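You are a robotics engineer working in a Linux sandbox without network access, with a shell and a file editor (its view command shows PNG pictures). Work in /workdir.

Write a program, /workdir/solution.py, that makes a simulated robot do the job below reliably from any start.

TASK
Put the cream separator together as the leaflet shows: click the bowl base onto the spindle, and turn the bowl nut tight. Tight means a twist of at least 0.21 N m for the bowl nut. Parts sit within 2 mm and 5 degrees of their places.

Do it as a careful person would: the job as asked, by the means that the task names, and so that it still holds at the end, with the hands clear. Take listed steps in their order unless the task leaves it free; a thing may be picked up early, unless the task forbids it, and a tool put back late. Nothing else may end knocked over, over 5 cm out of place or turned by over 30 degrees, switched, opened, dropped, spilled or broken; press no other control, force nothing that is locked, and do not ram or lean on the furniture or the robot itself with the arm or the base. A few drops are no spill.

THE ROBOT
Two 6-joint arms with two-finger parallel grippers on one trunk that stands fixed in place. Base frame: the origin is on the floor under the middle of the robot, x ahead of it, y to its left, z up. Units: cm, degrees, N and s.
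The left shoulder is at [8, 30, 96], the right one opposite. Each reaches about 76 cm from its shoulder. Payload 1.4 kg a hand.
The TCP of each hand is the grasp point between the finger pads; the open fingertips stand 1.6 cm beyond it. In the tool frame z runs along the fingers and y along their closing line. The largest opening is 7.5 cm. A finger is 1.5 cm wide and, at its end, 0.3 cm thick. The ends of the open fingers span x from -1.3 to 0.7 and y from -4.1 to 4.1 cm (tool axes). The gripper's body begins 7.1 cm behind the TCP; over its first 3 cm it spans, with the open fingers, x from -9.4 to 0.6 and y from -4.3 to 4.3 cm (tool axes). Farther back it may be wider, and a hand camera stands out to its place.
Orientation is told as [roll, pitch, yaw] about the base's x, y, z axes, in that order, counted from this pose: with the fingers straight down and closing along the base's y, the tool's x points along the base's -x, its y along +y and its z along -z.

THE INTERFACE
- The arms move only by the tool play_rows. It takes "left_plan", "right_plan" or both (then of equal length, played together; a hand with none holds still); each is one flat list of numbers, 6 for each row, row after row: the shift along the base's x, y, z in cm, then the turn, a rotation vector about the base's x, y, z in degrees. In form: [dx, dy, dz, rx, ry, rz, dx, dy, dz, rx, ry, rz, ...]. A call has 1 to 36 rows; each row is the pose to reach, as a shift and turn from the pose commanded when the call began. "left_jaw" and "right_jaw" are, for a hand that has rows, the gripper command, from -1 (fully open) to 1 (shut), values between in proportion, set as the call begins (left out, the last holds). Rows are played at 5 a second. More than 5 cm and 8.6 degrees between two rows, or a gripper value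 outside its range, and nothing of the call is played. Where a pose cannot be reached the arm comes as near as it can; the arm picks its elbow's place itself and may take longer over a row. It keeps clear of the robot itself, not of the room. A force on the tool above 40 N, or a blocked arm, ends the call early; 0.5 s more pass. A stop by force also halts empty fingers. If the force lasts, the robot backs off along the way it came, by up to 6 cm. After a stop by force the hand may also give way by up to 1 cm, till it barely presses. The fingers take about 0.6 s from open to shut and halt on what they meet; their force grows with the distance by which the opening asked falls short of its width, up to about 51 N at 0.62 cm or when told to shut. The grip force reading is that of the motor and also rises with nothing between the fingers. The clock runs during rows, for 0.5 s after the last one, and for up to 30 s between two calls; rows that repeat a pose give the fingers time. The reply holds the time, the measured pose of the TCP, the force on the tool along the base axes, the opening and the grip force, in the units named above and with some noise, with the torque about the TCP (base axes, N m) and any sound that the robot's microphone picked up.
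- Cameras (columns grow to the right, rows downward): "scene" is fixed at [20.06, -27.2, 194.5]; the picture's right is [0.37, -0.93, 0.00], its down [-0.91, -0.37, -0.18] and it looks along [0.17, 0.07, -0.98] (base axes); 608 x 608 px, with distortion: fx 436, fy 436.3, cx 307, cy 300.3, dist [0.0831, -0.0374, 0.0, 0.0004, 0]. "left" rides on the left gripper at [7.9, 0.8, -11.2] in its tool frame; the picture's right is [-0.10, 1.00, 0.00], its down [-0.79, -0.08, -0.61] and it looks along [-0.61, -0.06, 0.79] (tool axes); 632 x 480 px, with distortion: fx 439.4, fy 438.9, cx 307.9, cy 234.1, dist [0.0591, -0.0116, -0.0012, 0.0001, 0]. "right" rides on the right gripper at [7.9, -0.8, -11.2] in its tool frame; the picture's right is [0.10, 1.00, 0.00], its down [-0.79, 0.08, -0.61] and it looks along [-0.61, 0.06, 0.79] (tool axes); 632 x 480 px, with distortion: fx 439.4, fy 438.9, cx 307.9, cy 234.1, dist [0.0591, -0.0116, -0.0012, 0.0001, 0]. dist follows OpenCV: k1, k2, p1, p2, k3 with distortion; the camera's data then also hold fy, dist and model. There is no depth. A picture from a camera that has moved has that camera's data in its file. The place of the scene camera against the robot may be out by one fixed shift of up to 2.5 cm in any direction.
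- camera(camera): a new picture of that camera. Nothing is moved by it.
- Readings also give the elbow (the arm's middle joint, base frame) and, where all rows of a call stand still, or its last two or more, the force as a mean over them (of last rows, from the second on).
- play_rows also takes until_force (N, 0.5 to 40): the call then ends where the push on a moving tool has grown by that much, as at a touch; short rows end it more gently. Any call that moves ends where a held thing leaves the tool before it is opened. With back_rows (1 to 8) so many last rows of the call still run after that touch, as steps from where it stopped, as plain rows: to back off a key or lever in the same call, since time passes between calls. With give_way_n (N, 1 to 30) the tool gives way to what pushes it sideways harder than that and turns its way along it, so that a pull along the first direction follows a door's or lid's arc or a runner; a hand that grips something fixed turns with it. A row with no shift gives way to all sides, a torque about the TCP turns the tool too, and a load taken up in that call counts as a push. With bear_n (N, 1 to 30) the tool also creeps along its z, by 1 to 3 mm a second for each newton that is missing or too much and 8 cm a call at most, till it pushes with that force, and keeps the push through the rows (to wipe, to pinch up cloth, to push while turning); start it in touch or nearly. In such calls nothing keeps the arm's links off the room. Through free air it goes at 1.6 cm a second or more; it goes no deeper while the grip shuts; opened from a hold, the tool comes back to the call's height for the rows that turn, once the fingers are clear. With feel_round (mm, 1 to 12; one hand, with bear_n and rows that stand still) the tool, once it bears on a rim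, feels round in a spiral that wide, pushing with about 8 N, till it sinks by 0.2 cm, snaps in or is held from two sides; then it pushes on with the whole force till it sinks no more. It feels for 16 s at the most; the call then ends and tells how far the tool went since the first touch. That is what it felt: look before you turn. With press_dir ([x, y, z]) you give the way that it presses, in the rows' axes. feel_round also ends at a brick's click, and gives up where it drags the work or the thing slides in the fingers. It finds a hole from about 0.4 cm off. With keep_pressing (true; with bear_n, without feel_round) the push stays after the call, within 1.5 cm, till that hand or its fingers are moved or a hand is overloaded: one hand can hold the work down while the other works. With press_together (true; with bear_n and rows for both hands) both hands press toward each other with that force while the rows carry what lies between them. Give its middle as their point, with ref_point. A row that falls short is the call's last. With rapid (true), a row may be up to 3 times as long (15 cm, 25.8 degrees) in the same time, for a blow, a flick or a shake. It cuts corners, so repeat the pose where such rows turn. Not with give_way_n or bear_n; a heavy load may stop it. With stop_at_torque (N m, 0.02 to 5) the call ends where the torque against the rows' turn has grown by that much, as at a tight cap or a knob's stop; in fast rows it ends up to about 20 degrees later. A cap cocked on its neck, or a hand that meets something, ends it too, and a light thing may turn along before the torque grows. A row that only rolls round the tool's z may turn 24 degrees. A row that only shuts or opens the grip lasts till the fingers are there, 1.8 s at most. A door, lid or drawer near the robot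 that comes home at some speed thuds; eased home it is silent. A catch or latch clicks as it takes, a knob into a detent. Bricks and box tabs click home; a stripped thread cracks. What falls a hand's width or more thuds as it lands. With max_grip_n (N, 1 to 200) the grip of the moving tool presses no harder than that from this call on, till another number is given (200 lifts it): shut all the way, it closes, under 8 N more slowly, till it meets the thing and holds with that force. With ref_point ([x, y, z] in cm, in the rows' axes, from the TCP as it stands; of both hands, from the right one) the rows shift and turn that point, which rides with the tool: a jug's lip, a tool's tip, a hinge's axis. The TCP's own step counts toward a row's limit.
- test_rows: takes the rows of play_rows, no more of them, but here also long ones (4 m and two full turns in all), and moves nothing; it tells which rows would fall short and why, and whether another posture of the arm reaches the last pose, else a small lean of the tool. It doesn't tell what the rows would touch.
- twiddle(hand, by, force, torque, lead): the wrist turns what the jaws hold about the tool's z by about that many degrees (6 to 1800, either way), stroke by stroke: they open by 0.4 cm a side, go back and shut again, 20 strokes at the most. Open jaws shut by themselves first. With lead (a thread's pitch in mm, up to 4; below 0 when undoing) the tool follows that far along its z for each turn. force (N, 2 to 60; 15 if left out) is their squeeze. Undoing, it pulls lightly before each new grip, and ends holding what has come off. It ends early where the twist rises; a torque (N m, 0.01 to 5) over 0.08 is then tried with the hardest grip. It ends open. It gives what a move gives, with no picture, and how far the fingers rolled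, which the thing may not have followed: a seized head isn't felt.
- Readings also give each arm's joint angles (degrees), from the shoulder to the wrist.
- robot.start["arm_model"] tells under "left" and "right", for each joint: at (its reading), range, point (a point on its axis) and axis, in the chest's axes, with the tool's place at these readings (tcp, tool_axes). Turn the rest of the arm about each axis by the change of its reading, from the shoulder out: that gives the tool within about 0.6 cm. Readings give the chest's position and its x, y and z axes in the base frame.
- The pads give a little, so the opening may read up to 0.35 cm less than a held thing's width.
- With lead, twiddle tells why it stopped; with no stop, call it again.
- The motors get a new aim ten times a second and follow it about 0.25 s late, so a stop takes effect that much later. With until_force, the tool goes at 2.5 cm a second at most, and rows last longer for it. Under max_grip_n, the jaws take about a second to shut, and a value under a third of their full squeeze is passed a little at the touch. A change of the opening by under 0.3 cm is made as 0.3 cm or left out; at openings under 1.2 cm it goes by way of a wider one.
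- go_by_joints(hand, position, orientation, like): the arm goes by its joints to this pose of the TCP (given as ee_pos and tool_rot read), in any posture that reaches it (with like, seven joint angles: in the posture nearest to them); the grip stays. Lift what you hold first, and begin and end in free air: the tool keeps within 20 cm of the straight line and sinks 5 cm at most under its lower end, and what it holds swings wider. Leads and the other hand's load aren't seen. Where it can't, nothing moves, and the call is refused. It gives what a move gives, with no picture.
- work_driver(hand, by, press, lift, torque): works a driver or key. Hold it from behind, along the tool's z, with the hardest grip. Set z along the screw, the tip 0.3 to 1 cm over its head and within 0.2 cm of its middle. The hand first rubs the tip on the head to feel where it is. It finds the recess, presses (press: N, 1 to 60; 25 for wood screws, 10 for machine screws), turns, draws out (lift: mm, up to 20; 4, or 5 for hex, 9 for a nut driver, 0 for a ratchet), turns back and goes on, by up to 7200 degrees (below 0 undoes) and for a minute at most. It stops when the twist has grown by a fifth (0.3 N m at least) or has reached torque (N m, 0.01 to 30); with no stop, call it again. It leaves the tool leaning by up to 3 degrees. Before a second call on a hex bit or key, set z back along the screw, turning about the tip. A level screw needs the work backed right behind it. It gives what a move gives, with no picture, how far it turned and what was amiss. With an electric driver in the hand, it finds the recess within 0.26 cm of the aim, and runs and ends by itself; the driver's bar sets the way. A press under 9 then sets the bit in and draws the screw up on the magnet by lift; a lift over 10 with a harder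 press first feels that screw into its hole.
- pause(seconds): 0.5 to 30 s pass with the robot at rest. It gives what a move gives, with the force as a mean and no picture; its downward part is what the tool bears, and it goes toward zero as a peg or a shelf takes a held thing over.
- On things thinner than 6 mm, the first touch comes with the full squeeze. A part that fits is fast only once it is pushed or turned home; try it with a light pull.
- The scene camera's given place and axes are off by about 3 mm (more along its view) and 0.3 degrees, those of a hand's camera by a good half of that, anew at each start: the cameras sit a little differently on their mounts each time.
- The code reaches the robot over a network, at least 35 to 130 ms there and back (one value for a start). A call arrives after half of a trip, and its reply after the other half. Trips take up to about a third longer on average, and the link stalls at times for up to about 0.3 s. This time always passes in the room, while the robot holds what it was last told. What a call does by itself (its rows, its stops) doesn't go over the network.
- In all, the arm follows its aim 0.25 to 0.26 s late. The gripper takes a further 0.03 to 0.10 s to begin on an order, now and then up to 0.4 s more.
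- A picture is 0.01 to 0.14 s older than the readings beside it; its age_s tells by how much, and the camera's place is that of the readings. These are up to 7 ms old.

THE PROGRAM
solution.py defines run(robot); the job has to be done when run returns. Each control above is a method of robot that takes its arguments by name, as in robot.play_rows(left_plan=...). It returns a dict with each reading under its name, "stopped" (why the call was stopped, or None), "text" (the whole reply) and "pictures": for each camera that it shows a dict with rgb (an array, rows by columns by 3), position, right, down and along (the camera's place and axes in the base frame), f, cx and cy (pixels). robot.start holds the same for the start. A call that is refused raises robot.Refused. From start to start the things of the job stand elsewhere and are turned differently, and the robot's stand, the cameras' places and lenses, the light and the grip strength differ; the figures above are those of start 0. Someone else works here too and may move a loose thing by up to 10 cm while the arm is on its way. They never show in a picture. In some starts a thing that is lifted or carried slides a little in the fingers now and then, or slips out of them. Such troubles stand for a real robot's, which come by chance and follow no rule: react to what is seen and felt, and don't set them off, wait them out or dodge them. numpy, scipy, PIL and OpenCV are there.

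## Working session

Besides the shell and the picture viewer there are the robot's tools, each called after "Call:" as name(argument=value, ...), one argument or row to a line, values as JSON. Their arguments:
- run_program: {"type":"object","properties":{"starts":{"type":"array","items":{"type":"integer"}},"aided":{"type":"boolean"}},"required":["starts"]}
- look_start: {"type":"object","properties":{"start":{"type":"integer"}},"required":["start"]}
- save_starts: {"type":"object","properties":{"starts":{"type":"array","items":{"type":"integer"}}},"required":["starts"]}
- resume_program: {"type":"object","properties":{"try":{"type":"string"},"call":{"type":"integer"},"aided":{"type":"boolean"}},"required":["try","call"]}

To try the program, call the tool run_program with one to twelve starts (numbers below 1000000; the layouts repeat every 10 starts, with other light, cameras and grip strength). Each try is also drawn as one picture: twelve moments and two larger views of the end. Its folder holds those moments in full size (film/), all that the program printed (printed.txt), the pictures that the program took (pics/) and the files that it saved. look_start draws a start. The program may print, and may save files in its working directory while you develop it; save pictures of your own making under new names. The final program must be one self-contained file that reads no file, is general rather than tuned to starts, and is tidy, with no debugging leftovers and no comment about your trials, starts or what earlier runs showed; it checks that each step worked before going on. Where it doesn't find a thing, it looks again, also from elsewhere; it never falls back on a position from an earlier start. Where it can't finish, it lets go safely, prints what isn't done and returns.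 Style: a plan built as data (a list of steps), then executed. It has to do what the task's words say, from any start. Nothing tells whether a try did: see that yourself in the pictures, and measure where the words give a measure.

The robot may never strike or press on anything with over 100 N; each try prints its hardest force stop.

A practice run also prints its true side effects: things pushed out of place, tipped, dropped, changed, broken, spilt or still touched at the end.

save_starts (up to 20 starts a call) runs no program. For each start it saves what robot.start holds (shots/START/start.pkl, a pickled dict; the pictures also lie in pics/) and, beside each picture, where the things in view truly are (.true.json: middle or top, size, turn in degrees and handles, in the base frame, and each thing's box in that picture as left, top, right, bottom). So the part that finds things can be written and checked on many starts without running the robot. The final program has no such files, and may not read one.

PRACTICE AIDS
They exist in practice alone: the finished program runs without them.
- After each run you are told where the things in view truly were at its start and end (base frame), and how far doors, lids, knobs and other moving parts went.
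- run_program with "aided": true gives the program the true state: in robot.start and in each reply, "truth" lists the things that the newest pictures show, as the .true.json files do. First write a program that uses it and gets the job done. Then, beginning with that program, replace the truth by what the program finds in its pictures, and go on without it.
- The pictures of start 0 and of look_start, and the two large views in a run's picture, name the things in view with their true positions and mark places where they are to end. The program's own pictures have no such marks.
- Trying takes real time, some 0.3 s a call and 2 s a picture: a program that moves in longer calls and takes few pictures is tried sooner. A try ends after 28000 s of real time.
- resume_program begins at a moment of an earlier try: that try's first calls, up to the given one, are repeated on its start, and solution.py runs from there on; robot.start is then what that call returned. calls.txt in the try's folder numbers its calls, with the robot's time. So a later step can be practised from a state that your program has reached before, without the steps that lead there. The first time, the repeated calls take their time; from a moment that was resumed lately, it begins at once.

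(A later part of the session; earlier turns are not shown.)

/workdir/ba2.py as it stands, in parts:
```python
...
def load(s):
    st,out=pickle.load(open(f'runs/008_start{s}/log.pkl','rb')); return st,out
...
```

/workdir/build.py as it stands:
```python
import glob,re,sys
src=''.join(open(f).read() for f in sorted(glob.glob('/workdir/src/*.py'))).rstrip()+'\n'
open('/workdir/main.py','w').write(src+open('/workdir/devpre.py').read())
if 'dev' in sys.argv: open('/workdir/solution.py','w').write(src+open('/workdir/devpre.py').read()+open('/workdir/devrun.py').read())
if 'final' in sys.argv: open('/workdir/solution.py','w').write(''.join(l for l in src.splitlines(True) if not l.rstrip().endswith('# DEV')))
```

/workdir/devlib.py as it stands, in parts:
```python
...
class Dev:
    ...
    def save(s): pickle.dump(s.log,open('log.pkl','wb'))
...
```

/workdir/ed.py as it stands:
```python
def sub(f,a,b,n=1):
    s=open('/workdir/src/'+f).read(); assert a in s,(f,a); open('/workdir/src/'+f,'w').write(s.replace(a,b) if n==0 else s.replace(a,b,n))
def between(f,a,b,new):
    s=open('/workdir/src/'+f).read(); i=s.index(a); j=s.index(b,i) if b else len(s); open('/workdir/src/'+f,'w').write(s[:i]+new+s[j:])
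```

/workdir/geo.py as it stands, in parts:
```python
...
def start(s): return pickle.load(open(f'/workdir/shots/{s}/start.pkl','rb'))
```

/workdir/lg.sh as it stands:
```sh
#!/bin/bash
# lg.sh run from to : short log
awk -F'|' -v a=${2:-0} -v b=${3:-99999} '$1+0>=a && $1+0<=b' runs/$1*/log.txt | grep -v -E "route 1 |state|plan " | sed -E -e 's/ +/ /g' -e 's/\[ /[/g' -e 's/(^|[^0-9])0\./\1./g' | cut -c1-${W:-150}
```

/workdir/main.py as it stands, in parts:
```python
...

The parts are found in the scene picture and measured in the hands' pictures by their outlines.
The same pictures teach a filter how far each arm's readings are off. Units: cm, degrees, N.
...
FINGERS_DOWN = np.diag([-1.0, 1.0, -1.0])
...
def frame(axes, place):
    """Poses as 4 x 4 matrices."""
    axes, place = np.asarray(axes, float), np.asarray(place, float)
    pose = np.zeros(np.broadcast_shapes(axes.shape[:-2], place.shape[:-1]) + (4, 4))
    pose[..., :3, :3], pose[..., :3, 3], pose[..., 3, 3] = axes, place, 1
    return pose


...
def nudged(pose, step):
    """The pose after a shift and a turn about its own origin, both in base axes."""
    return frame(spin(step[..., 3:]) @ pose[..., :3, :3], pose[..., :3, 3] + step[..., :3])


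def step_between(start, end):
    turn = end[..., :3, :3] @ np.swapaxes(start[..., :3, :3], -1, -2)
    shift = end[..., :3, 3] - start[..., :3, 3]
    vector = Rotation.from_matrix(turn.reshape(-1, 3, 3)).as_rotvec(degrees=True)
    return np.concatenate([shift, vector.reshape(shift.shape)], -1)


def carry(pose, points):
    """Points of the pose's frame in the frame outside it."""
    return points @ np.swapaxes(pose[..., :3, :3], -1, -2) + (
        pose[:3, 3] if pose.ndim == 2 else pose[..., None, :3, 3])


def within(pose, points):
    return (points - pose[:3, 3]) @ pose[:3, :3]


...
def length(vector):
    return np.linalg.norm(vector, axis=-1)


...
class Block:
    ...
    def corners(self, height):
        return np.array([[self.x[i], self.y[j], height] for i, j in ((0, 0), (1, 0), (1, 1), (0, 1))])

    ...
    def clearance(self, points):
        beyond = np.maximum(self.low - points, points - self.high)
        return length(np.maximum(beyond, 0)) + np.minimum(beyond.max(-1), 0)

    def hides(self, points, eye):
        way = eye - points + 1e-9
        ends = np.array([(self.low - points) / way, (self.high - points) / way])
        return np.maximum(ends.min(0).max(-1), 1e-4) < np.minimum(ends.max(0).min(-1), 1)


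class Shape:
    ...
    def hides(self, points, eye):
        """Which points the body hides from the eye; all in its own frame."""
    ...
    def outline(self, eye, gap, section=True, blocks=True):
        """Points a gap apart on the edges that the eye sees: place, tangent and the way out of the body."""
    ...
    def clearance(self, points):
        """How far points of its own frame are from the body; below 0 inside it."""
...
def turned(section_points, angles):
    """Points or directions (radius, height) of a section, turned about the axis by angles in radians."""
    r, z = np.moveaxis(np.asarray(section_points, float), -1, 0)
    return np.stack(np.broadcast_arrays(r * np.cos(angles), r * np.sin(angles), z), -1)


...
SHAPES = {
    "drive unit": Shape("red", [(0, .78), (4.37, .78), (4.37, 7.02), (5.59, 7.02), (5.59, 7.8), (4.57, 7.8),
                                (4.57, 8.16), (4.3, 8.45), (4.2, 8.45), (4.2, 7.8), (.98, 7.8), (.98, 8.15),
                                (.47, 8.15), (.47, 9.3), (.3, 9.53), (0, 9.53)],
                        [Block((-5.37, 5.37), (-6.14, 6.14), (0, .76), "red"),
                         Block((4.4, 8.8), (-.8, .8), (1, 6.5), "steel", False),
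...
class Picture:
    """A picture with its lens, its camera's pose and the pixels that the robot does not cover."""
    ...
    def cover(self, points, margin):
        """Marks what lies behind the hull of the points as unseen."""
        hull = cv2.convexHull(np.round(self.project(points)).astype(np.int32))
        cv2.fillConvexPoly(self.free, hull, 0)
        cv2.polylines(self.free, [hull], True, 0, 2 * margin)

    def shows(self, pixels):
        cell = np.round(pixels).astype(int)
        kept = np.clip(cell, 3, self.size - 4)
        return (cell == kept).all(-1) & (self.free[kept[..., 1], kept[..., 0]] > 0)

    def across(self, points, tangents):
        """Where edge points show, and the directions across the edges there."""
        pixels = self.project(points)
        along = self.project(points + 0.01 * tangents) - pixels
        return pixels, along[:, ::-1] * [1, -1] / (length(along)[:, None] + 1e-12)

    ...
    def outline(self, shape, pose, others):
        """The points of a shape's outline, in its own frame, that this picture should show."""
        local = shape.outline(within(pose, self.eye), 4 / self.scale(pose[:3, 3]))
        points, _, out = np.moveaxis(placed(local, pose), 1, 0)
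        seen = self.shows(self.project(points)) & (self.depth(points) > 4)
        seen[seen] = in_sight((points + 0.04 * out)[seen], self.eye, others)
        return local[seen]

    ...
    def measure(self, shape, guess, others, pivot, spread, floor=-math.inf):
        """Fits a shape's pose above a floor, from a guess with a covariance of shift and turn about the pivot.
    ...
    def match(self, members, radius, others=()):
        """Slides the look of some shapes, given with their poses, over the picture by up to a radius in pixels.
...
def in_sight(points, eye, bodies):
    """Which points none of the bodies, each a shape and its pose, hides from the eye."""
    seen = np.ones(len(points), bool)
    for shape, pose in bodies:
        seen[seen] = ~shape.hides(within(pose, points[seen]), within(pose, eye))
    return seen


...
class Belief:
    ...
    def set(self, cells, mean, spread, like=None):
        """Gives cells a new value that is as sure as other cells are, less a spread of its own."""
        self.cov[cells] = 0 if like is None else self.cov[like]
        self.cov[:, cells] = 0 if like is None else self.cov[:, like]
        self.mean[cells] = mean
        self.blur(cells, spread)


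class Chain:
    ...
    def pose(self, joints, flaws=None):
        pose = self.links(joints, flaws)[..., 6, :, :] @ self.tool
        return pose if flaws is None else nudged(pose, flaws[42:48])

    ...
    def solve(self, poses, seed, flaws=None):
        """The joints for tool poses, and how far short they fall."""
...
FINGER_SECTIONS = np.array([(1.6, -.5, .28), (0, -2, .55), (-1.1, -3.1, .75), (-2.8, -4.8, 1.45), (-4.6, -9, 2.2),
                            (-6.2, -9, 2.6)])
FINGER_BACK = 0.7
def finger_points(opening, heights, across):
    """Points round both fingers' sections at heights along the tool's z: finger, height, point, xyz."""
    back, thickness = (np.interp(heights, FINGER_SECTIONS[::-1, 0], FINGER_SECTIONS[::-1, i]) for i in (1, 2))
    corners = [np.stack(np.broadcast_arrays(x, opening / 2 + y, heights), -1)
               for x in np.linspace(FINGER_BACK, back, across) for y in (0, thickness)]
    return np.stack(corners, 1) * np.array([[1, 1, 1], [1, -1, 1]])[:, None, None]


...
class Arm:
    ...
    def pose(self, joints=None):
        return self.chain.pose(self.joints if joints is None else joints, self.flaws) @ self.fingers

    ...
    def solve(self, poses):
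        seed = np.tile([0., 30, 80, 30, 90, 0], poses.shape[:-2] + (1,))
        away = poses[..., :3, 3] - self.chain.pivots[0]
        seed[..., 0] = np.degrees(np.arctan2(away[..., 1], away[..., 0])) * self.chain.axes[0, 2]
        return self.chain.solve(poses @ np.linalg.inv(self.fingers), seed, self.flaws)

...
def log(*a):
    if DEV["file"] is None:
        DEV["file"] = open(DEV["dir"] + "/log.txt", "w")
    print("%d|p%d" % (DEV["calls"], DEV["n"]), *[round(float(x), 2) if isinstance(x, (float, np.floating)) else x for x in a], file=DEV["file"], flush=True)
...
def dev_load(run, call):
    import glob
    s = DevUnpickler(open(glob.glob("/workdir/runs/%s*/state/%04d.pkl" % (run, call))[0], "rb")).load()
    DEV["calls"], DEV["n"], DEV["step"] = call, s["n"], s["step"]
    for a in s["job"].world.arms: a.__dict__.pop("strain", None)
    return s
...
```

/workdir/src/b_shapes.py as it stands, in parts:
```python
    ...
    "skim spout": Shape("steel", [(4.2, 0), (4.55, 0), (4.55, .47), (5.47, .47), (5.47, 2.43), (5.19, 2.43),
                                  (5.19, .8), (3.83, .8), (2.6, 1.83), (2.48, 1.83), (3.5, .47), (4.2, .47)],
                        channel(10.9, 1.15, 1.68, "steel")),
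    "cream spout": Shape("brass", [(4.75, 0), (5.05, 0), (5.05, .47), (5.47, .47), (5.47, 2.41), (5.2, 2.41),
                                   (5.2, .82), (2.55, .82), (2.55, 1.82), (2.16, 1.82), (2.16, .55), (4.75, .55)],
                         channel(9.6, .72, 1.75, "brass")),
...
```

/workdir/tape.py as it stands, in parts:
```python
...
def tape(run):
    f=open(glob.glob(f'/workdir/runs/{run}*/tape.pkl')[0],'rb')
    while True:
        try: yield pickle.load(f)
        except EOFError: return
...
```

View /workdir/v/t.jpg

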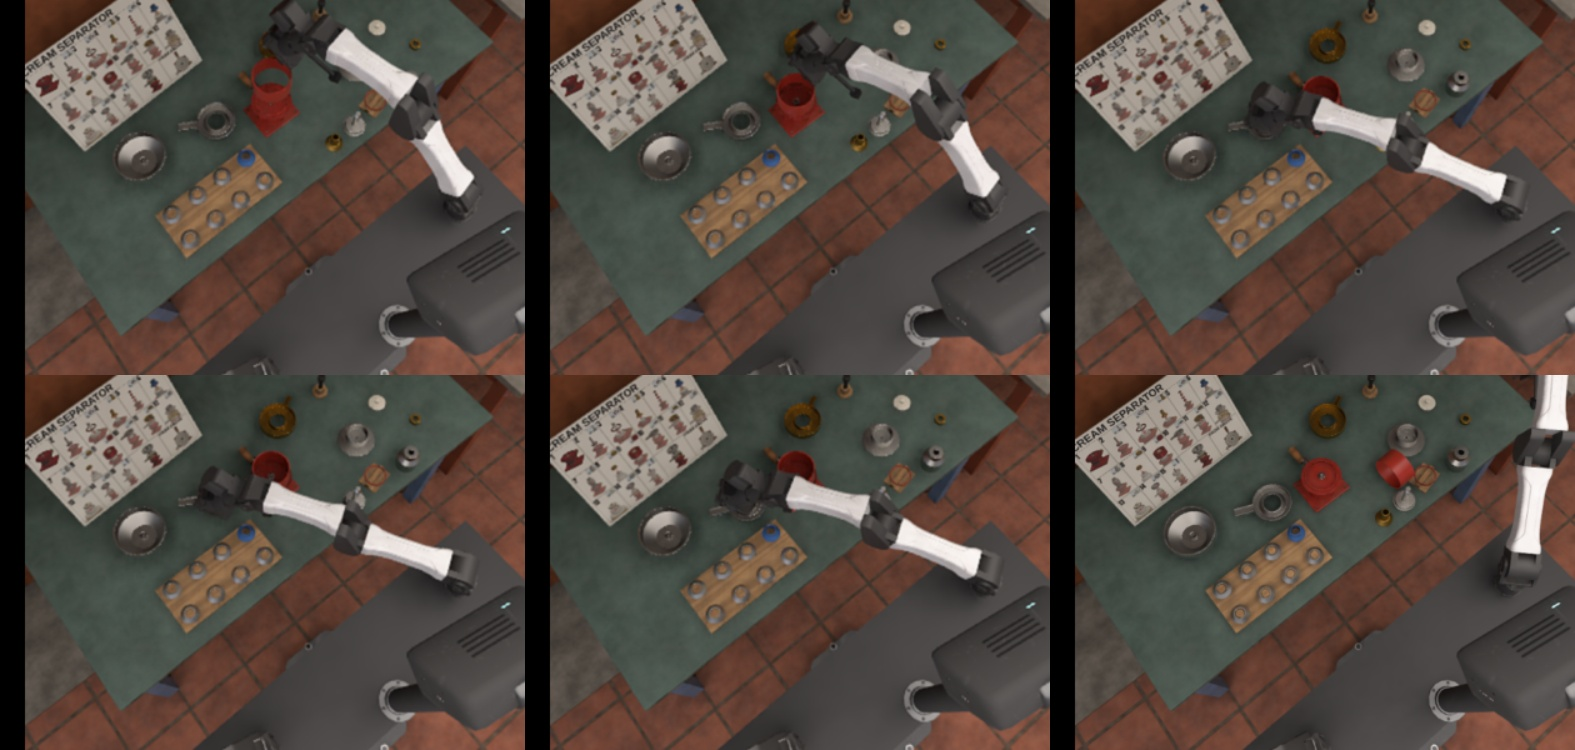

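```bash
cd /workdir && cat tape.py; python3 - <<'E'
from tape import tape
import numpy as np
np.set_printoptions(precision=1,suppress=True,linewidth=200)
T=tape('024_start61')
T=T if isinstance(T,dict) else {t[0]:t for t in T}
for c in range(57,92):
    t=T[c]; name,kw,r=t[-3:]
    if name=='play_rows': print(c,len(kw.get('right_plan',[]))//6,r['time_s'],np.array(r['right_joint angles']),np.array(r['right_ee_pos']),r['right_ft_force'],[l[:150] for l in r['text'].splitlines() if not any(l.startswith(x) for x in('left','right','time','chest','truth'))][:2])
print(T[91][-1]['text'][:300])
import pickle
st=pickle.load(open('shots/1/start.pkl','rb')); print(st['arm_model']['right']['range'])
E
```

```text
import pickle,glob,sys
def tape(run):
    f=open(glob.glob(f'/workdir/runs/{run}*/tape.pkl')[0],'rb')
    while True:
        try: yield pickle.load(f)
        except EOFError: return
if __name__=='__main__':
    for n,name,kw,r in tape(sys.argv[1]):
        if str(n) in sys.argv[2:]: print(n,name,{k:(len(v)//6 if isinstance(v,list) and 'plan' in k else v) for k,v in kw.items()},r['stopped'],'\n'.join(l for l in r['text'].splitlines() if not l.startswith(('left','chest'))))
57 2 151.1 [12.  38.6  0.  72.7 27.6 85.2 -2.1] [ 60.5 -17.2  92.4] [0.9, 0.2, -0.5] []
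58 36 159.0 [30.8 72.3  0.  32.3 31.5 82.5 -4.9] [61.6  5.2 83.4] [1.3, 0.6, -0.3] []
59 1 159.7 [30.8 72.3  0.  32.3 31.5 82.5 -4.9] [61.6  5.2 83.4] [2.0, 0.5, -0.9] []
60 8 161.9 [32.  73.1  0.  34.6 27.1 83.6 -3.5] [61.4  6.6 82. ] [1.4, 0.6, -0.1] []
61 10 164.5 [32.1 73.9  0.  34.5 27.7 84.1 -3.8] [61.2  6.2 81. ] [0.6, -0.3, 1.3] []
63 10 168.0 [32.  77.4  0.  30.8 29.5 83.8 -4.1] [61.   6.2 79.2] [3.0, 1.6, -0.6] []
64 10 170.6 [32.  77.1  0.  27.7 31.7 83.8 -4.3] [61.5  6.4 81.1] [2.4, 0.4, -0.5] []
65 10 173.2 [32.1 76.4  0.  28.8 30.8 83.9 -4.3] [61.5  6.5 81.2] [2.3, 1.1, -0.5] []
66 10 175.7 [32.  76.2  0.  29.7 30.3 83.9 -4.2] [61.4  6.4 81. ] [2.7, 1.5, -0.7] []
68 10 179.3 [32.  77.2  0.  24.3 33.  83.6 -4.5] [62.   6.8 83. ] [2.5, 2.2, -1.4] []
69 9 181.7 [32.  79.7  0.  22.8 34.3 83.8 -4.4] [61.5  6.5 80.8] [2.8, 1.1, -0.5] []
70 9 184.0 [32.1 77.4  0.  24.1 32.5 83.8 -4.5] [62.1  6.9 82.9] [3.7, 1.3, -0.2] []
71 9 186.4 [32.1 79.5  0.  23.4 34.9 83.8 -4.4] [61.2  6.3 80.5] [0.9, -0.5, -1.2] []
72 9 188.8 [32.  75.3  0.  25.6 30.9 83.7 -4.3] [62.6  7.1 84.7] [-0.2, -0.8, 0.0] []
73 9 191.1 [32.2 78.4  0.  25.  33.1 84.1 -4.5] [61.5  6.5 81.1] [4.0, 1.3, -2.3] []
75 10 196.3 [32.  80.5  0.  25.  35.9 83.7 -5.3] [60.2  5.5 78.1] [-13.5, -8.8, -0.6] []
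76 10 198.9 [32.1 80.   0.  25.7 34.4 82.4 -5.2] [60.3  6.2 78.6] [-11.9, -8.3, 0.1] []
77 10 201.5 [32.1 82.4  0.  23.3 35.4 83.  -5.2] [60.2  5.9 77.3] [2.8, 1.9, -0.3] ['stops so far: 1, the hardest at 65 N', 'stopped in row 10 (right hand): the force on the tool passed its limit at 65 N (the readings are from after the stop); the commanded pose is now the m']
78 2 202.9 [32.1 81.   0.  24.3 35.6 82.9 -5.2] [60.2  6.  78.1] [-2.6, -3.1, 0.4] ['stops so far: 1, the hardest at 65 N']
79 13 206.1 [32.1 81.3  0.  18.3 49.2 83.  -5.4] [57.6  4.3 79.1] [-2.7, -1.0, -2.7] ['stops so far: 1, the hardest at 65 N']
80 2 216.4 [32.1 80.5  0.  13.4 48.5 83.  -5.3] [59.4  5.4 83. ] [-0.4, -0.1, -1.5] ['stops so far: 1, the hardest at 65 N']
81 4 217.8 [30.3 88.9  0.  -0.1 48.3 80.6 -6. ] [61.7  5.2 82.5] [-3.9, -2.4, -1.9] ['stops so far: 1, the hardest at 65 N']
82 8 220.0 [31.9 90.5  0.  -0.2 44.3 81.8 -5.3] [61.7  7.  81.7] [-1.4, -1.1, -0.4] ['stops so far: 1, the hardest at 65 N']
83 9 222.4 [31.8 89.3  0.   0.4 44.4 82.1 -4.9] [61.9  6.9 82.6] [-1.1, -0.6, 0.4] ['stops so far: 1, the hardest at 65 N']
84 9 224.7 [31.9 89.1  0.   0.5 44.1 82.3 -4.7] [62.   7.  82.9] [-0.6, -1.1, -0.1] ['stops so far: 1, the hardest at 65 N']
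85 9 227.1 [31.9 88.8  0.   0.6 44.2 82.2 -5. ] [62.   7.1 83.2] [-1.2, -0.4, -0.3] ['stops so far: 1, the hardest at 65 N']
86 9 229.5 [31.8 88.5  0.   0.6 44.2 82.  -4.9] [62.1  7.  83.5] [0.2, -0.1, 0.6] ['stops so far: 1, the hardest at 65 N']
87 9 231.8 [31.8 88.4  0.   0.6 44.2 82.  -4.9] [62.1  7.1 83.6] [-0.1, -0.6, 0.4] ['stops so far: 1, the hardest at 65 N']
88 9 234.2 [31.8 88.   0.   0.7 44.1 82.1 -4.9] [62.2  7.1 84. ] [0.0, 0.0, 0.9] ['stops so far: 1, the hardest at 65 N']
89 9 236.6 [31.8 87.7  0.   0.7 44.  82.1 -4.7] [62.3  7.1 84.4] [-0.1, -0.6, 1.3] ['stops so far: 1, the hardest at 65 N']
91 36 247.4 [-45.3  64.8   0.    1.5  88.3  88.5   0. ] [ 43.  -66.8  99. ] [-1.2, 0.8, -1.1] ['stops so far: 2, the hardest at 65 N', 'stopped in row 36 (right hand): the arm was blocked; the commanded pose is now the measured one']
time_s: 247.4
left_ee_pos: [14.66, 54.8, 104.16]
left_tool_rot: [0.6, -10.6, 70.8]
left_ft_force: [-0.2, -0.9, -0.9]
left_torque: [0.0, 0.02, 0.01]
left_gripper_width: 7.49
left_gripper_force: 0.1
left_joint angles: [-70.4, -0.5, 0.0, 90.1, 79.9, 90.7, 0.4]
left_elbow: [6.61, 31.71, 122.41]
right_ee
[[-148.0, 173.0], [-88.0, 118.0], [0.0, 0.0], [2.0, 175.0], [-88.0, 88.0], [2.0, 178.0], [-118.0, 118.0]]
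```

```bash
cd /workdir && python3 - <<'E'
from tape import tape
from main import *
T=list(tape('024_start61'))
st=pickle.load(open('shots/1/start.pkl','rb'))
cmd=None
def told(r): return frame(Rotation.from_euler("xyz", r["right_tool_rot"], degrees=True).as_matrix() @ FINGERS_DOWN, r["right_ee_pos"])
s=dev_load('024_start61',56); arm=s['job'].world.arms[0]; ch=arm.chain
cmd=ch.pose(arm.aim)
for n,name,kw,r in T:
    if n>56 and n<80 and 'right_plan' in kw:
        rows=np.array(kw['right_plan']).reshape(-1,6); P=nudged(cmd,rows); cmd=P[-1]
        q=ch.solve(P,np.array([32,75,30,30,84,-4.]))[0]; qr=ch.solve(told(r),q[-1])[0]
        print(n,'cmd',cmd[:3,3],'got',step_between(cmd,told(r)),'aim q',q[-1],'max j3',q[:,2].max().round(1),'pseudo',qr[1:4],'real',np.array(r['right_joint angles'])[[1,3,4]], 'z',P[:,2,3].round(0) if n in (63,72,75) else '')
        if r['stopped']: cmd=told(r)
E
```

```text
57 cmd [ 60.52 -17.13  93.31] got [-0.06 -0.06 -0.93 -0.44  0.61  0.09] aim q [11.95 37.86 72.15 28.12 85.05 -1.88] max j3 72.2 pseudo [38.56 72.75 27.53] real [38.6 72.7 27.6] z 
58 cmd [62.21  5.7  85.53] got [-0.58 -0.5  -2.17 -1.45  2.23  0.13] aim q [30.91 71.09 31.28 31.07 82.74 -4.6 ] max j3 144.4 pseudo [72.29 32.33 31.51] real [72.3 32.3 31.5] z 
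59 cmd [62.21  5.7  85.53] got [-0.58 -0.5  -2.16 -1.39  2.15  0.13] aim q [30.91 71.08 31.29 31.06 82.74 -4.6 ] max j3 31.3 pseudo [72.06 32.83 31.14] real [72.3 32.3 31.5] z 
60 cmd [61.23  6.67 81.19] got [ 0.13 -0.11  0.77  0.31 -0.16  0.45] aim q [32.32 73.57 35.23 26.25 84.14 -3.18] max j3 35.2 pseudo [73.02 34.74 27.03] real [73.1 34.6 27.1] z 
61 cmd [60.96  6.36 80.38] got [ 0.21 -0.12  0.65  0.28 -0.31  0.33] aim q [32.35 74.15 35.18 27.   84.62 -3.38] max j3 35.2 pseudo [73.73 34.78 27.46] real [73.9 34.5 27.7] z 
63 cmd [61.25  6.54 80.43] got [-0.27 -0.38 -1.27 -0.55  1.15  0.22] aim q [32.31 76.58 30.15 29.69 84.34 -3.79] max j3 31.0 pseudo [77.27 31.   29.43] real [77.4 30.8 29.5] z [82. 83. 85. 85. 84. 83. 82. 81. 80. 80.]
64 cmd [61.46  6.63 81.69] got [-0.01 -0.24 -0.59 -0.32  0.7   0.28] aim q [32.26 75.78 29.35 30.49 84.26 -3.96] max j3 29.3 pseudo [77.09 27.61 31.7 ] real [77.1 27.7 31.7] z 
65 cmd [61.56  6.7  82.04] got [-0.09 -0.23 -0.81 -0.44  0.79  0.32] aim q [32.27 75.23 29.95 29.89 84.26 -3.94] max j3 29.9 pseudo [76.36 29.02 30.63] real [76.4 28.8 30.8] z 
66 cmd [61.52  6.64 81.95] got [-0.08 -0.26 -0.9  -0.48  0.78  0.15] aim q [32.24 75.15 30.2  29.89 84.24 -3.92] max j3 30.2 pseudo [76.32 29.39 30.47] real [76.2 29.7 30.3] z 
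68 cmd [62.11  7.05 83.94] got [-0.13 -0.28 -0.99 -0.54  0.94  0.43] aim q [32.26 76.   25.01 32.38 84.17 -4.1 ] max j3 25.0 pseudo [77.12 24.39 33.01] real [77.2 24.3 33. ] z 
69 cmd [61.91  6.94 82.98] got [-0.38 -0.49 -2.14 -1.24  2.1   0.42] aim q [32.28 76.8  25.05 32.49 84.24 -4.  ] max j3 25.1 pseudo [79.84 22.42 34.56] real [79.7 22.8 34.3] z 
70 cmd [62.01  7.05 83.4 ] got [ 0.12 -0.16 -0.48 -0.17  0.14  0.49] aim q [32.32 76.2  25.65 31.89 84.27 -3.98] max j3 25.7 pseudo [77.19 24.6  32.22] real [77.4 24.1 32.5] z 
71 cmd [61.85  6.94 82.89] got [-0.64 -0.64 -2.41 -1.76  2.69  0.35] aim q [32.31 76.6  25.59 32.26 84.25 -3.93] max j3 25.6 pseudo [79.37 23.73 34.62] real [79.5 23.4 34.9] z 
72 cmd [61.93  6.98 83.1 ] got [ 0.69  0.14  1.63  1.33 -1.93  0.39] aim q [32.29 76.34 25.84 31.91 84.2  -3.94] max j3 25.8 pseudo [75.43 25.31 31.06] real [75.3 25.6 30.9] z [83. 84. 84. 85. 85. 84. 84. 83. 83.]
73 cmd [61.83  6.96 82.82] got [-0.35 -0.41 -1.75 -1.16  1.46  0.42] aim q [32.33 76.69 25.54 32.26 84.25 -3.96] max j3 25.5 pseudo [78.14 25.55 32.71] real [78.4 25.  33.1] z 
75 cmd [61.59  6.97 80.98] got [-1.4  -1.48 -2.88 -3.12  4.05 -0.07] aim q [32.33 82.43 17.16 36.65 83.54 -4.81] max j3 21.6 pseudo [80.14 25.8  35.44] real [80.5 25.  35.9] z [82. 83. 84. 84. 83. 83. 82. 82. 81. 81.]
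76 cmd [61.22  7.07 80.44] got [-0.96 -0.89 -1.87 -1.49  2.6   0.32] aim q [32.44 83.23 16.36 37.45 83.   -4.74] max j3 16.4 pseudo [79.76 26.17 34.15] real [80.  25.7 34.4] z 
77 cmd [61.15  6.87 80.02] got [-0.93 -0.95 -2.74 -1.84  2.8   0.17] aim q [32.41 83.82 15.78 38.04 83.33 -4.82] max j3 15.8 pseudo [82.12 23.82 35.1 ] real [82.4 23.3 35.4] z 
78 cmd [60.22  5.92 77.28] got [-0.03  0.03  0.84  0.25 -0.06  0.13] aim q [32.1  82.1  23.87 35.07 83.06 -5.22] max j3 23.9 pseudo [80.91 24.47 35.48] real [81.  24.3 35.6] z 
79 cmd [59.91  5.86 84.03] got [-2.3  -1.57 -4.93 -4.63  7.12  0.11] aim q [32.16 79.07 15.   46.21 82.95 -5.1 ] max j3 22.5 pseudo [82.04 16.71 50.05] real [81.3 18.3 49.2] z 
```

```bash
cd /workdir && cat > t_elbow.py <<'E'
import glob,re,numpy as np,pickle,os
from tape import tape
rows=[]
for d in sorted(glob.glob('runs/02[34]_start*')):
    run=os.path.basename(d)
    S={}
    for l in open(d+'/log.txt'):
        m=re.match(r'(\d+)\|p\d+\s+settle \[(.*?)\] err \[(.*?)\]',l)
        if m: S[int(m[1])]=np.array(m[2].split(),float)
    for n,name,kw,r in tape(run):
        if n in S:
            h='left' if 'left_plan' in kw else 'right'
            rows.append((r[h+'_joint angles'][3],np.linalg.norm(S[n]),n-1 in S,int(run[-2:]),n))
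R=np.array(rows,float); np.save('v/elbow.npy',R)
for a,b in zip((0,20,25,28,31,34,37,40,45,50,60,80,100),(20,25,28,31,34,37,40,45,50,60,80,100,180)):
    for rep in (0,1):
        x=R[(R[:,0]>=a)&(R[:,0]<b)&(R[:,2]==rep)]
        print(f'{a:3d}-{b:3d} rep{rep} n={len(x):4d}', np.percentile(x[:,1],[50,90,100]).round(2) if len(x) else '',end='    ')
    print(sorted(set(R[(R[:,0]>=a)&(R[:,0]<b)][:,3].astype(int).tolist())) if b<41 else '')
E
python3 t_elbow.py
```

```text
  0- 20 rep0 n=   1 [0.59 0.59 0.59]      0- 20 rep1 n=   8 [2.27 3.07 3.33]    [61, 66]
 20- 25 rep0 n=   1 [1.81 1.81 1.81]     20- 25 rep1 n=   7 [0.79 1.28 1.83]    [55, 61, 66]
 25- 28 rep0 n=   8 [1.22 2.31 3.54]     25- 28 rep1 n=  14 [0.49 2.45 3.67]    [53, 55, 59, 61, 62, 63, 66]
 28- 31 rep0 n=  13 [0.41 1.71 1.91]     28- 31 rep1 n=  26 [0.52 0.8  1.03]    [51, 53, 55, 59, 61, 63, 66, 69]
 31- 34 rep0 n=  23 [0.4 1.2 2.3]     31- 34 rep1 n=  49 [0.41 0.8  1.5 ]    [51, 53, 55, 56, 59, 62, 63, 65, 66, 69]
 34- 37 rep0 n=  45 [0.36 1.08 1.82]     34- 37 rep1 n=  49 [0.26 0.59 1.24]    [51, 52, 53, 55, 56, 57, 59, 60, 61, 62, 63, 65, 67, 69]
 37- 40 rep0 n=  25 [0.4  1.36 1.88]     37- 40 rep1 n=  45 [0.28 0.75 1.11]    [51, 52, 53, 55, 56, 57, 59, 60, 63, 65, 66, 69]
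 40- 45 rep0 n=  54 [0.47 1.3  1.89]     40- 45 rep1 n=  53 [0.27 0.63 1.17]    
 45- 50 rep0 n=  43 [0.36 0.93 1.68]     45- 50 rep1 n=  57 [0.24 0.54 0.95]    
 50- 60 rep0 n=  83 [0.38 1.15 1.63]     50- 60 rep1 n= 103 [0.2  0.55 0.93]    
 60- 80 rep0 n= 289 [0.27 1.03 1.9 ]     60- 80 rep1 n= 282 [0.16 0.57 1.18]    
 80-100 rep0 n= 138 [0.21 0.9  1.52]     80-100 rep1 n= 102 [0.14 0.29 0.66]    
100-180 rep0 n= 228 [0.21 0.7  2.62]    100-180 rep1 n= 162 [0.15 0.29 1.25]    
```

```bash
cd /workdir && for a in "62 45 62" "65 53 64" "66 49 75"; do set -- $a; echo == $1; W=170 ./lg.sh 024_start$1 $2 $3 | grep -v -E "TRUTH|settle"; done
```

```text
== 62
45|p17 look right jump [-.02 -.05 -.02 -. -.03 -.04] guar94 crea91 unit64
45|p17 left [.01 .04 -.01] .94 [-.03 .03 . . .2 -. ]
45|p17 LEG skim spout left 40 1 swing 25.4 45.74 to [64.07 2. 74. ]
51|p17 again .46 .45
51|p18 look left jump [-.17 .14 -.4 -.15 .3 .16] skim44 tank75
51|p18 aim 0 .38
54|p18 again .37 .41
54|p19 look left jump [-.03 .02 .02 -.02 -.01 .03] skim37 tank34
54|p19 TROUBLE the skim spout is not where it was 
54|p19 FIND skim spout [66.8 4.04 74. ] True
56|p19 again .46 .55
56|p20 look left jump [-.19 -.06 -.06 -.03 -.08 -.14] top58 unit53
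56|p20 spot skim spout [66.78 4.02 74. ] [66.87 3.9 74. ] .71
57|p21 look left jump [.02 -.04 .05 .15 -.11 .04] top60 skim69 unit21
57|p21 DRAW [66.83 3.95 73.99] [-5.02 -3.28 . ] right 50
60|p21 route 2 1.19
== 65
53|p21 look right jump [-.02 .01 -.03 -.01 -.03 .04] guar91 crea68 unit75
53|p21 left [-.02 .01 -.01] .93 [-.06 -. . -.02 .18 -. ]
53|p21 LEG skim spout left 30 -1 swing -28.57 8.25 to [60.54 12. 74. ]
59|p21 again .24 .18
59|p21 picture not matched top92 skim2 cham48 crea66 unit48
59|p21 spot skim spout [62.6 4.56 74.01] [67.87 7.86 74. ] .51
59|p22 look left jump [. . . . . .] top0 skim0 cham0 crea0 unit0
59|p22 TROUBLE the skim spout is not where it was 
59|p22 FIND skim spout [62.6 4.56 74.01] True
61|p22 again .47 .47
61|p23 look left jump [.07 .24 -.11 .08 .01 .18] crea62 unit37
61|p23 spot skim spout [62.62 4.54 74.01] [68.08 8.41 74. ] .48
64|p23 FIND skim spout [67.72 7.98 74. ] True
== 66
49|p18 look right jump [. .06 -.02 -.03 -.02 .09] guar95 crea77 unit80
49|p18 left [-.08 .02 -.03] .97 [-.13 .01 -.01 .07 .21 -. ]
49|p18 LEG skim spout left 45 -1 swing -55.34 48.56 to [41.29 -10. 74. ]
56|p18 nudged skim spout [.11 -.09 . . . .01] .41 .61
56|p19 look left jump [-.19 . . .23 .02 .08] dist78 top72 crea75 base78 hood81 skim61 seal82 stan91 unit53
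56|p19 aim 0 .3
65|p20 look left jump [-.12 -.04 .03 -.02 -.11 -.03] dist78 top66 crea67 base76 hood77 skim55 seal87 stan86 unit48
65|p20 aim 1 .18
71|p20 again .43 .7
71|p21 look left jump [-.25 .17 -.14 .04 .13 .04] dist81 top82 crea70 base75 hood87 skim63 seal78 stan92 unit53
71|p21 aim 2 .29
71|p21 TROUBLE the place is out of reach 
73|p21 LEG skim spout left 45 -1 swing -45.32 58.56 to [41.29 -10. 74. ]
```

```bash
cd /workdir && python3 - <<'E'
import cv2,numpy as np
ims=[cv2.resize(cv2.imread(f'runs/024_start{s}/dev/{n:03d}.jpg')[::-1,::-1][250:,:],None,fx=.66,fy=.66,interpolation=cv2.INTER_AREA) for s,n in ((62,18),(62,19),(61,22),(61,23))]
cv2.imwrite('v/t.jpg',np.vstack([np.hstack(ims[:2]),np.hstack(ims[2:])]))
E
```

```text
(no output)
```

View /workdir/v/t.jpg

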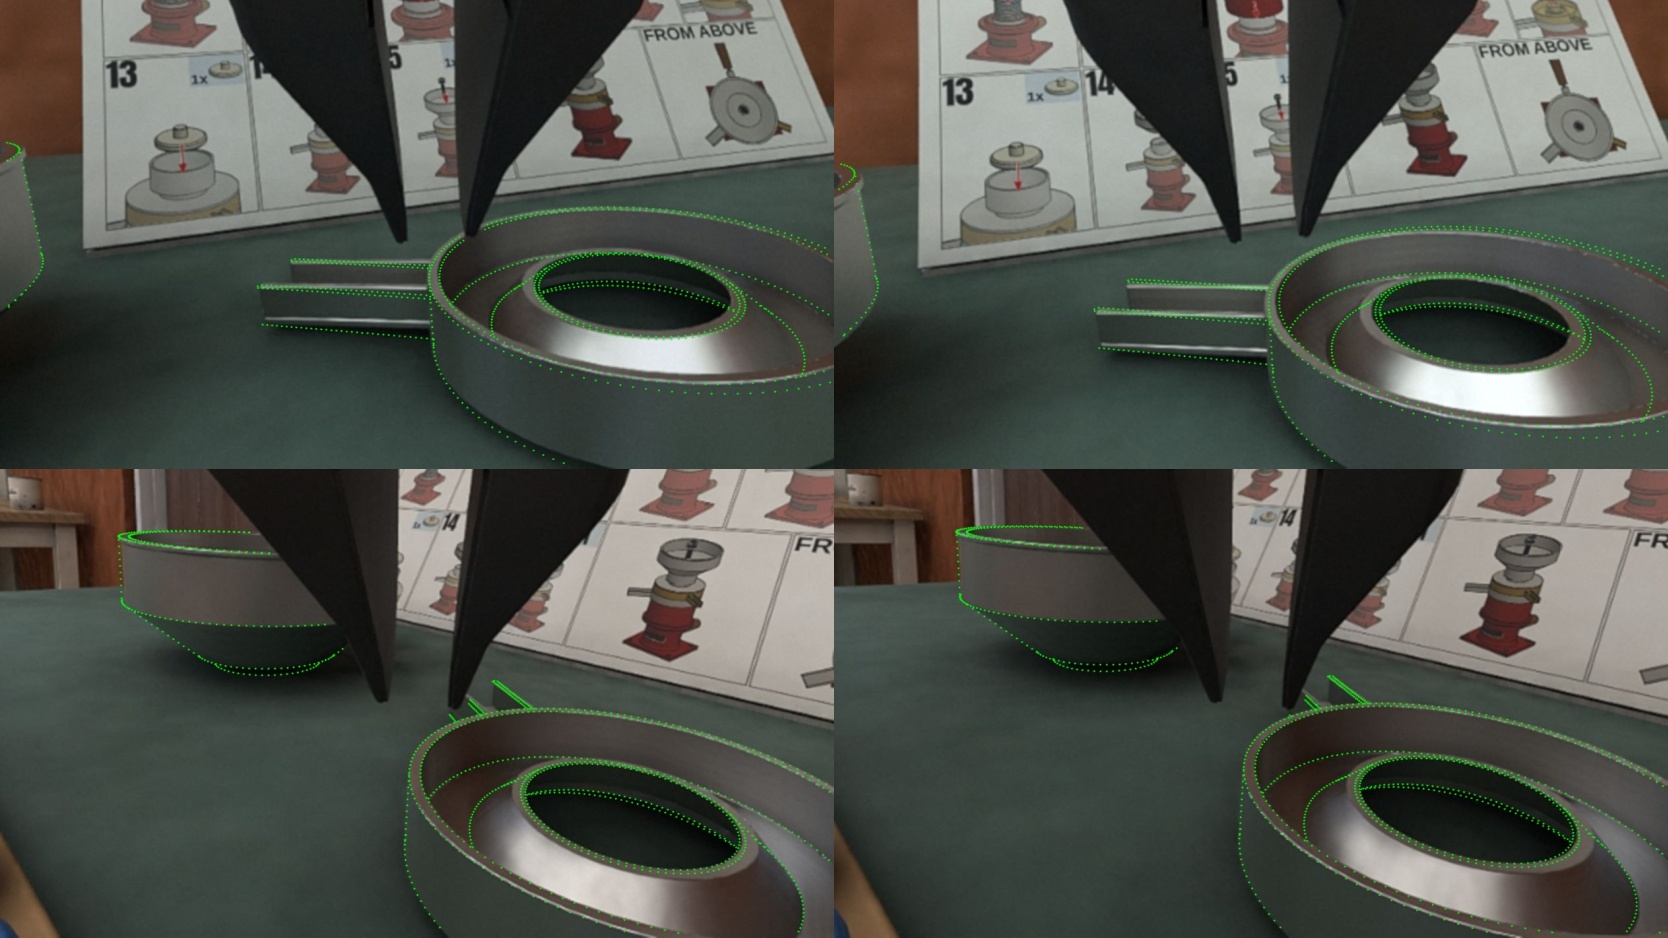

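```bash
cd /workdir && cat ps.py; cat > hough.py <<'E'
# hough.py KIND runs... : (r,z) accumulator of circular edges -> v/t.jpg
import sys,glob,os
from main import *
from tape import tape
def poses(run):
    f=open(f'runs/{run}/poses.pkl','rb')
    while True:
        try: yield pickle.load(f)
        except EOFError: return
def samples(kind,runs,far=24,most=40):
    out=[]
    for run in runs:
        P={p[0]:p for p in poses(run)}; got=0
        for n,name,kw,r in tape(run):
            if name=='camera' and n in P and kw['camera']!='scene':
                _,k,cam,_,things,arms=P[n]
                bodies=[(kd,p) for kd,p,f in things]+[(a[3],a[1]@a[4]) for a in arms if a[3]]
                mine=[b for b in bodies if b[0]==kind]
                if not mine: continue
                pose=mine[0][1]
                if length(pose[:3,3]-cam[:3,3])>far: continue
                pic=Picture(r['pictures'][kw['camera']]); pic.pose=cam
                a=[a for a in arms if a[0]==kw['camera']][0]
                for finger in carry(a[1], finger_points(a[2], FINGER_SECTIONS[:, 0], 2)):
                    for pair in zip(finger, finger[1:]): pic.cover(np.vstack(pair), 4)
                pic.cover(carry(a[1],np.array([[FINGER_BACK, y, z] for y in (-7, 7) for z in (-6.0, -9.5)])),4)
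                others=[(SHAPES[kd],p) for kd,p in bodies if p is not pose]
                if len(pic.outline(SHAPES[kind],pose,others))<150: continue
                pose,share=pic.measure(SHAPES[kind],pose,others,pose[:3,3],np.diag(np.square([.1,.1,.1,.5,.5,1])))
                if share>.55:
                    pic.layers={}; out.append((run,k,pic,pose,others,share)); got+=1
                    if got>=most: break
    return out
if __name__=='__main__':
    kind=sys.argv[1]; sh=SHAPES[kind]
    S=samples(kind,[os.path.basename(d) for a in sys.argv[2:] for d in glob.glob('runs/'+a)],most=7); print(len(S),np.mean([s[5] for s in S]))
    g=.03; R=np.arange(max(0,sh.corners[:,0].min()-.8),sh.radius+.5,g); Z=np.arange(-.4,sh.corners[:,1].max()+.5,g)
    RZ=np.stack(np.meshgrid(R,Z),-1).reshape(-1,2); acc=np.zeros(len(RZ)); cnt=np.zeros(len(RZ))
    near=sh.clearance(np.c_[RZ[:,0]*-1,0*RZ[:,0],RZ[:,1]]); use=(near<.5)
    for run,k,pic,pose,others,share in S:
        eye=within(pose,pic.eye)
        for a in np.random.rand()+np.linspace(0,2*np.pi,24,False):
            pts=turned(RZ[use],np.full(use.sum(),a)); W=carry(pose,pts)
            px,nm=pic.across(W,pose[:3,:3]@[-np.sin(a),np.cos(a),0]); ok=pic.shows(px)
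            if not ok.any(): continue
            to=(eye-pts); to/=length(to)[:,None]
            ok[ok]=~sh.hides((pts+.5*to)[ok],eye); ok[ok]=in_sight(carry(pose,pts+.5*to)[ok],pic.eye,others)
            c=np.round(px[ok]).astype(int); s=sum(sl[c[:,1],c[:,0]]*nm[ok][:,i:i+1] for i,sl in enumerate(pic.slopes))
            idx=np.flatnonzero(use)[ok]; acc[idx]+=np.tanh(np.sqrt((s**2).mean(1))/3); cnt[idx]+=1
    A=(acc/(cnt+15)).reshape(len(Z),len(R)); A=np.clip(A/A.max()*255,0,255).astype(np.uint8)
    z=max(2,int(min(1400/len(R),800/len(Z)))); im=cv2.applyColorMap(cv2.resize(A[::-1],None,fx=z,fy=z,interpolation=cv2.INTER_CUBIC),cv2.COLORMAP_TURBO)
    def xy(p): return int(((p[0]-R[0])/g+.5)*z),int((len(Z)-.5-(p[1]-Z[0])/g)*z)
    for p,q in zip(sh.corners,np.roll(sh.corners,-1,0)): cv2.line(im,xy(p),xy(q),(255,255,255),1)
    for r in np.arange(0,8,.5): cv2.putText(im,str(r),xy((r,Z[0]+.05)),0,.5,(255,255,255)); cv2.line(im,xy((r,Z[0])),xy((r,Z[0]+.15)),(255,255,255))
    for h in np.arange(0,10,.5): cv2.putText(im,str(h),xy((R[0]+.05,h)),0,.5,(255,255,255)); cv2.line(im,xy((R[0],h)),xy((R[0]+.15,h)),(255,255,255))
    cv2.imwrite('v/h_%s.jpg'%kind.split()[0 if 'spout' in kind else -1],im)
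E
(OMP_NUM_THREADS=1 python3 hough.py "skim spout" '024_start6[023579]' & OMP_NUM_THREADS=1 python3 hough.py "cream spout" '024_start6[023579]'; wait); python3 -c "
import cv2,numpy as np
a,b=[cv2.imread(f'v/h_{k}.jpg') for k in ('skim','cream')]
cv2.imwrite('v/t.jpg',np.hstack([cv2.resize(i,(780,int(i.shape[0]*780/i.shape[1])))[:540] for i in (a,b)]) if 0 else np.hstack([cv2.resize(i,None,fx=600/i.shape[0],fy=600/i.shape[0])[:600] for i in (a,b)]))"
```

```text
import pickle,glob
def poses(run):
    f=open(glob.glob(f'/workdir/runs/{run}*/poses.pkl')[0],'rb')
    while True:
        try: yield pickle.load(f)
        except EOFError: return
42 0.6934621444725235
42 0.7305999530249407
```

View /workdir/v/t.jpg

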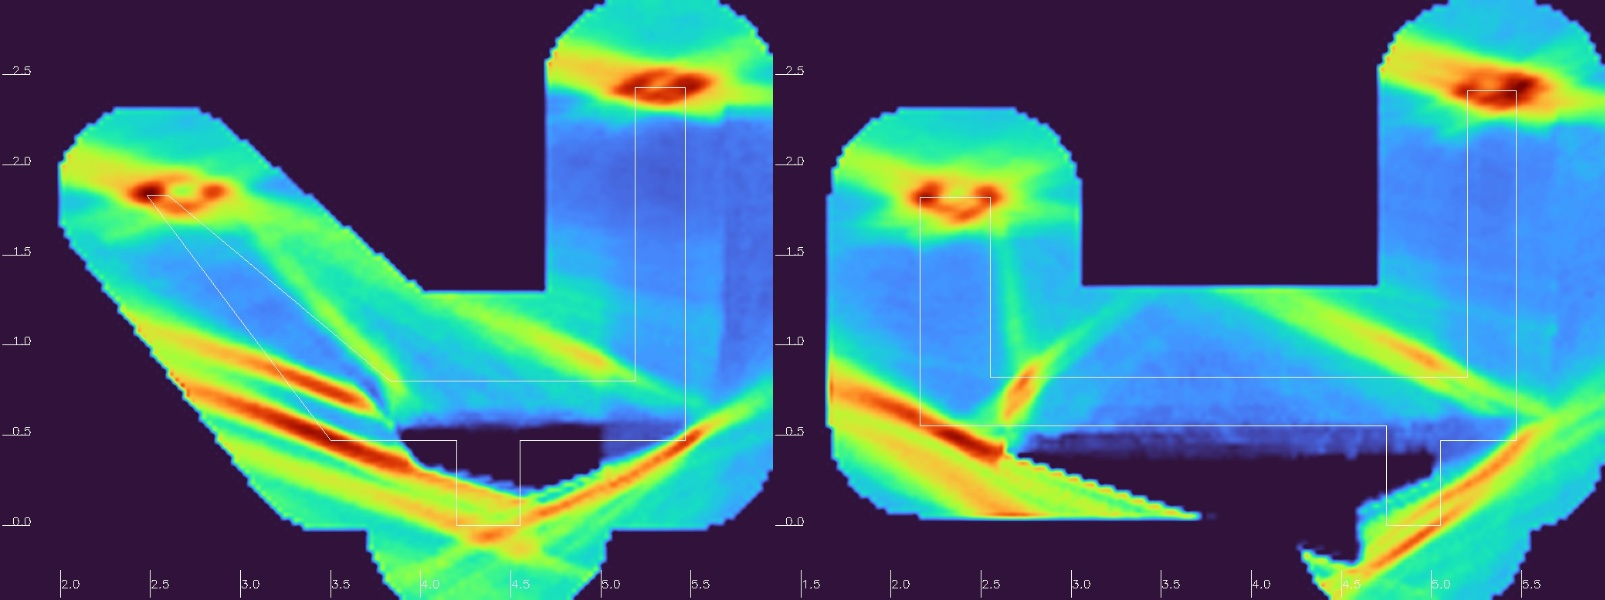

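```bash
cd /workdir && python3 - <<'E'
from ed import *
sub('b_shapes.py','''(5.19, .8), (3.83, .8), (2.6, 1.83), (2.48, 1.83), (3.5, .47), (4.2, .47)],''','''(5.19, .8), (3.85, .8), (2.85, 1.84), (2.49, 1.84), (3.5, .78), (3.5, .47),
                                  (4.2, .47)],''')
sub('b_shapes.py','''(5.2, .82), (2.55, .82), (2.55, 1.82), (2.16, 1.82), (2.16, .55), (4.75, .55)],''','''(5.2, .8), (2.75, .8), (2.55, 1.82), (2.2, 1.82), (2.36, .49), (4.75, .47)],''')
E
python3 build.py
cat > hs.py <<'E'
import cv2,numpy as np,sys
ims=[cv2.imread(f'v/h_{k}.jpg') for k in sys.argv[2:]]; H=int(sys.argv[1])
ims=[cv2.resize(i,None,fx=H/i.shape[0],fy=H/i.shape[0],interpolation=cv2.INTER_AREA)[:H] for i in ims]
cv2.imwrite('v/t.jpg',np.hstack([np.pad(i,((0,H-i.shape[0]),(0,6),(0,0))) for i in ims]))
E
export OMP_NUM_THREADS=1
(python3 hough.py "milk tank" '024_start6[0235679]'; python3 hough.py "bowl guard" '024_start6[023579]') & (python3 hough.py "float chamber" '024_start6[023579]'; python3 hough.py "drive unit" '023_start5[0-6]'); wait; python3 hs.py 800 tank chamber
```

```text
49 0.7723562833644755
42 0.7444559722005849
41 0.8742984801259779
42 0.6483172882026638
```

View /workdir/v/t.jpg

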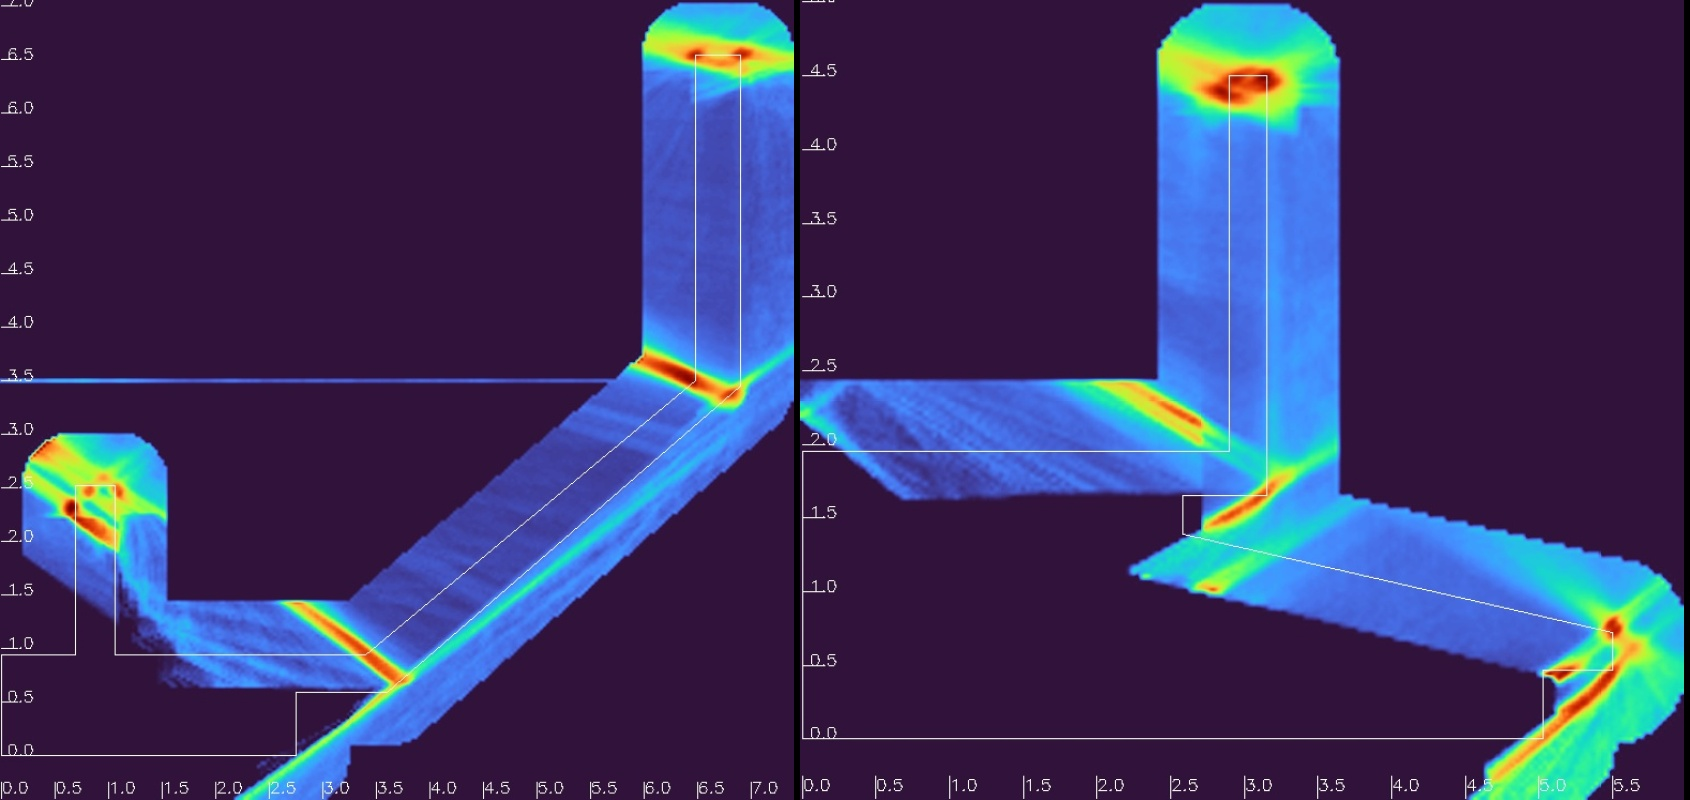

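```bash
cd /workdir && python3 hs.py 800 guard unit
```

```text
(no output)
```

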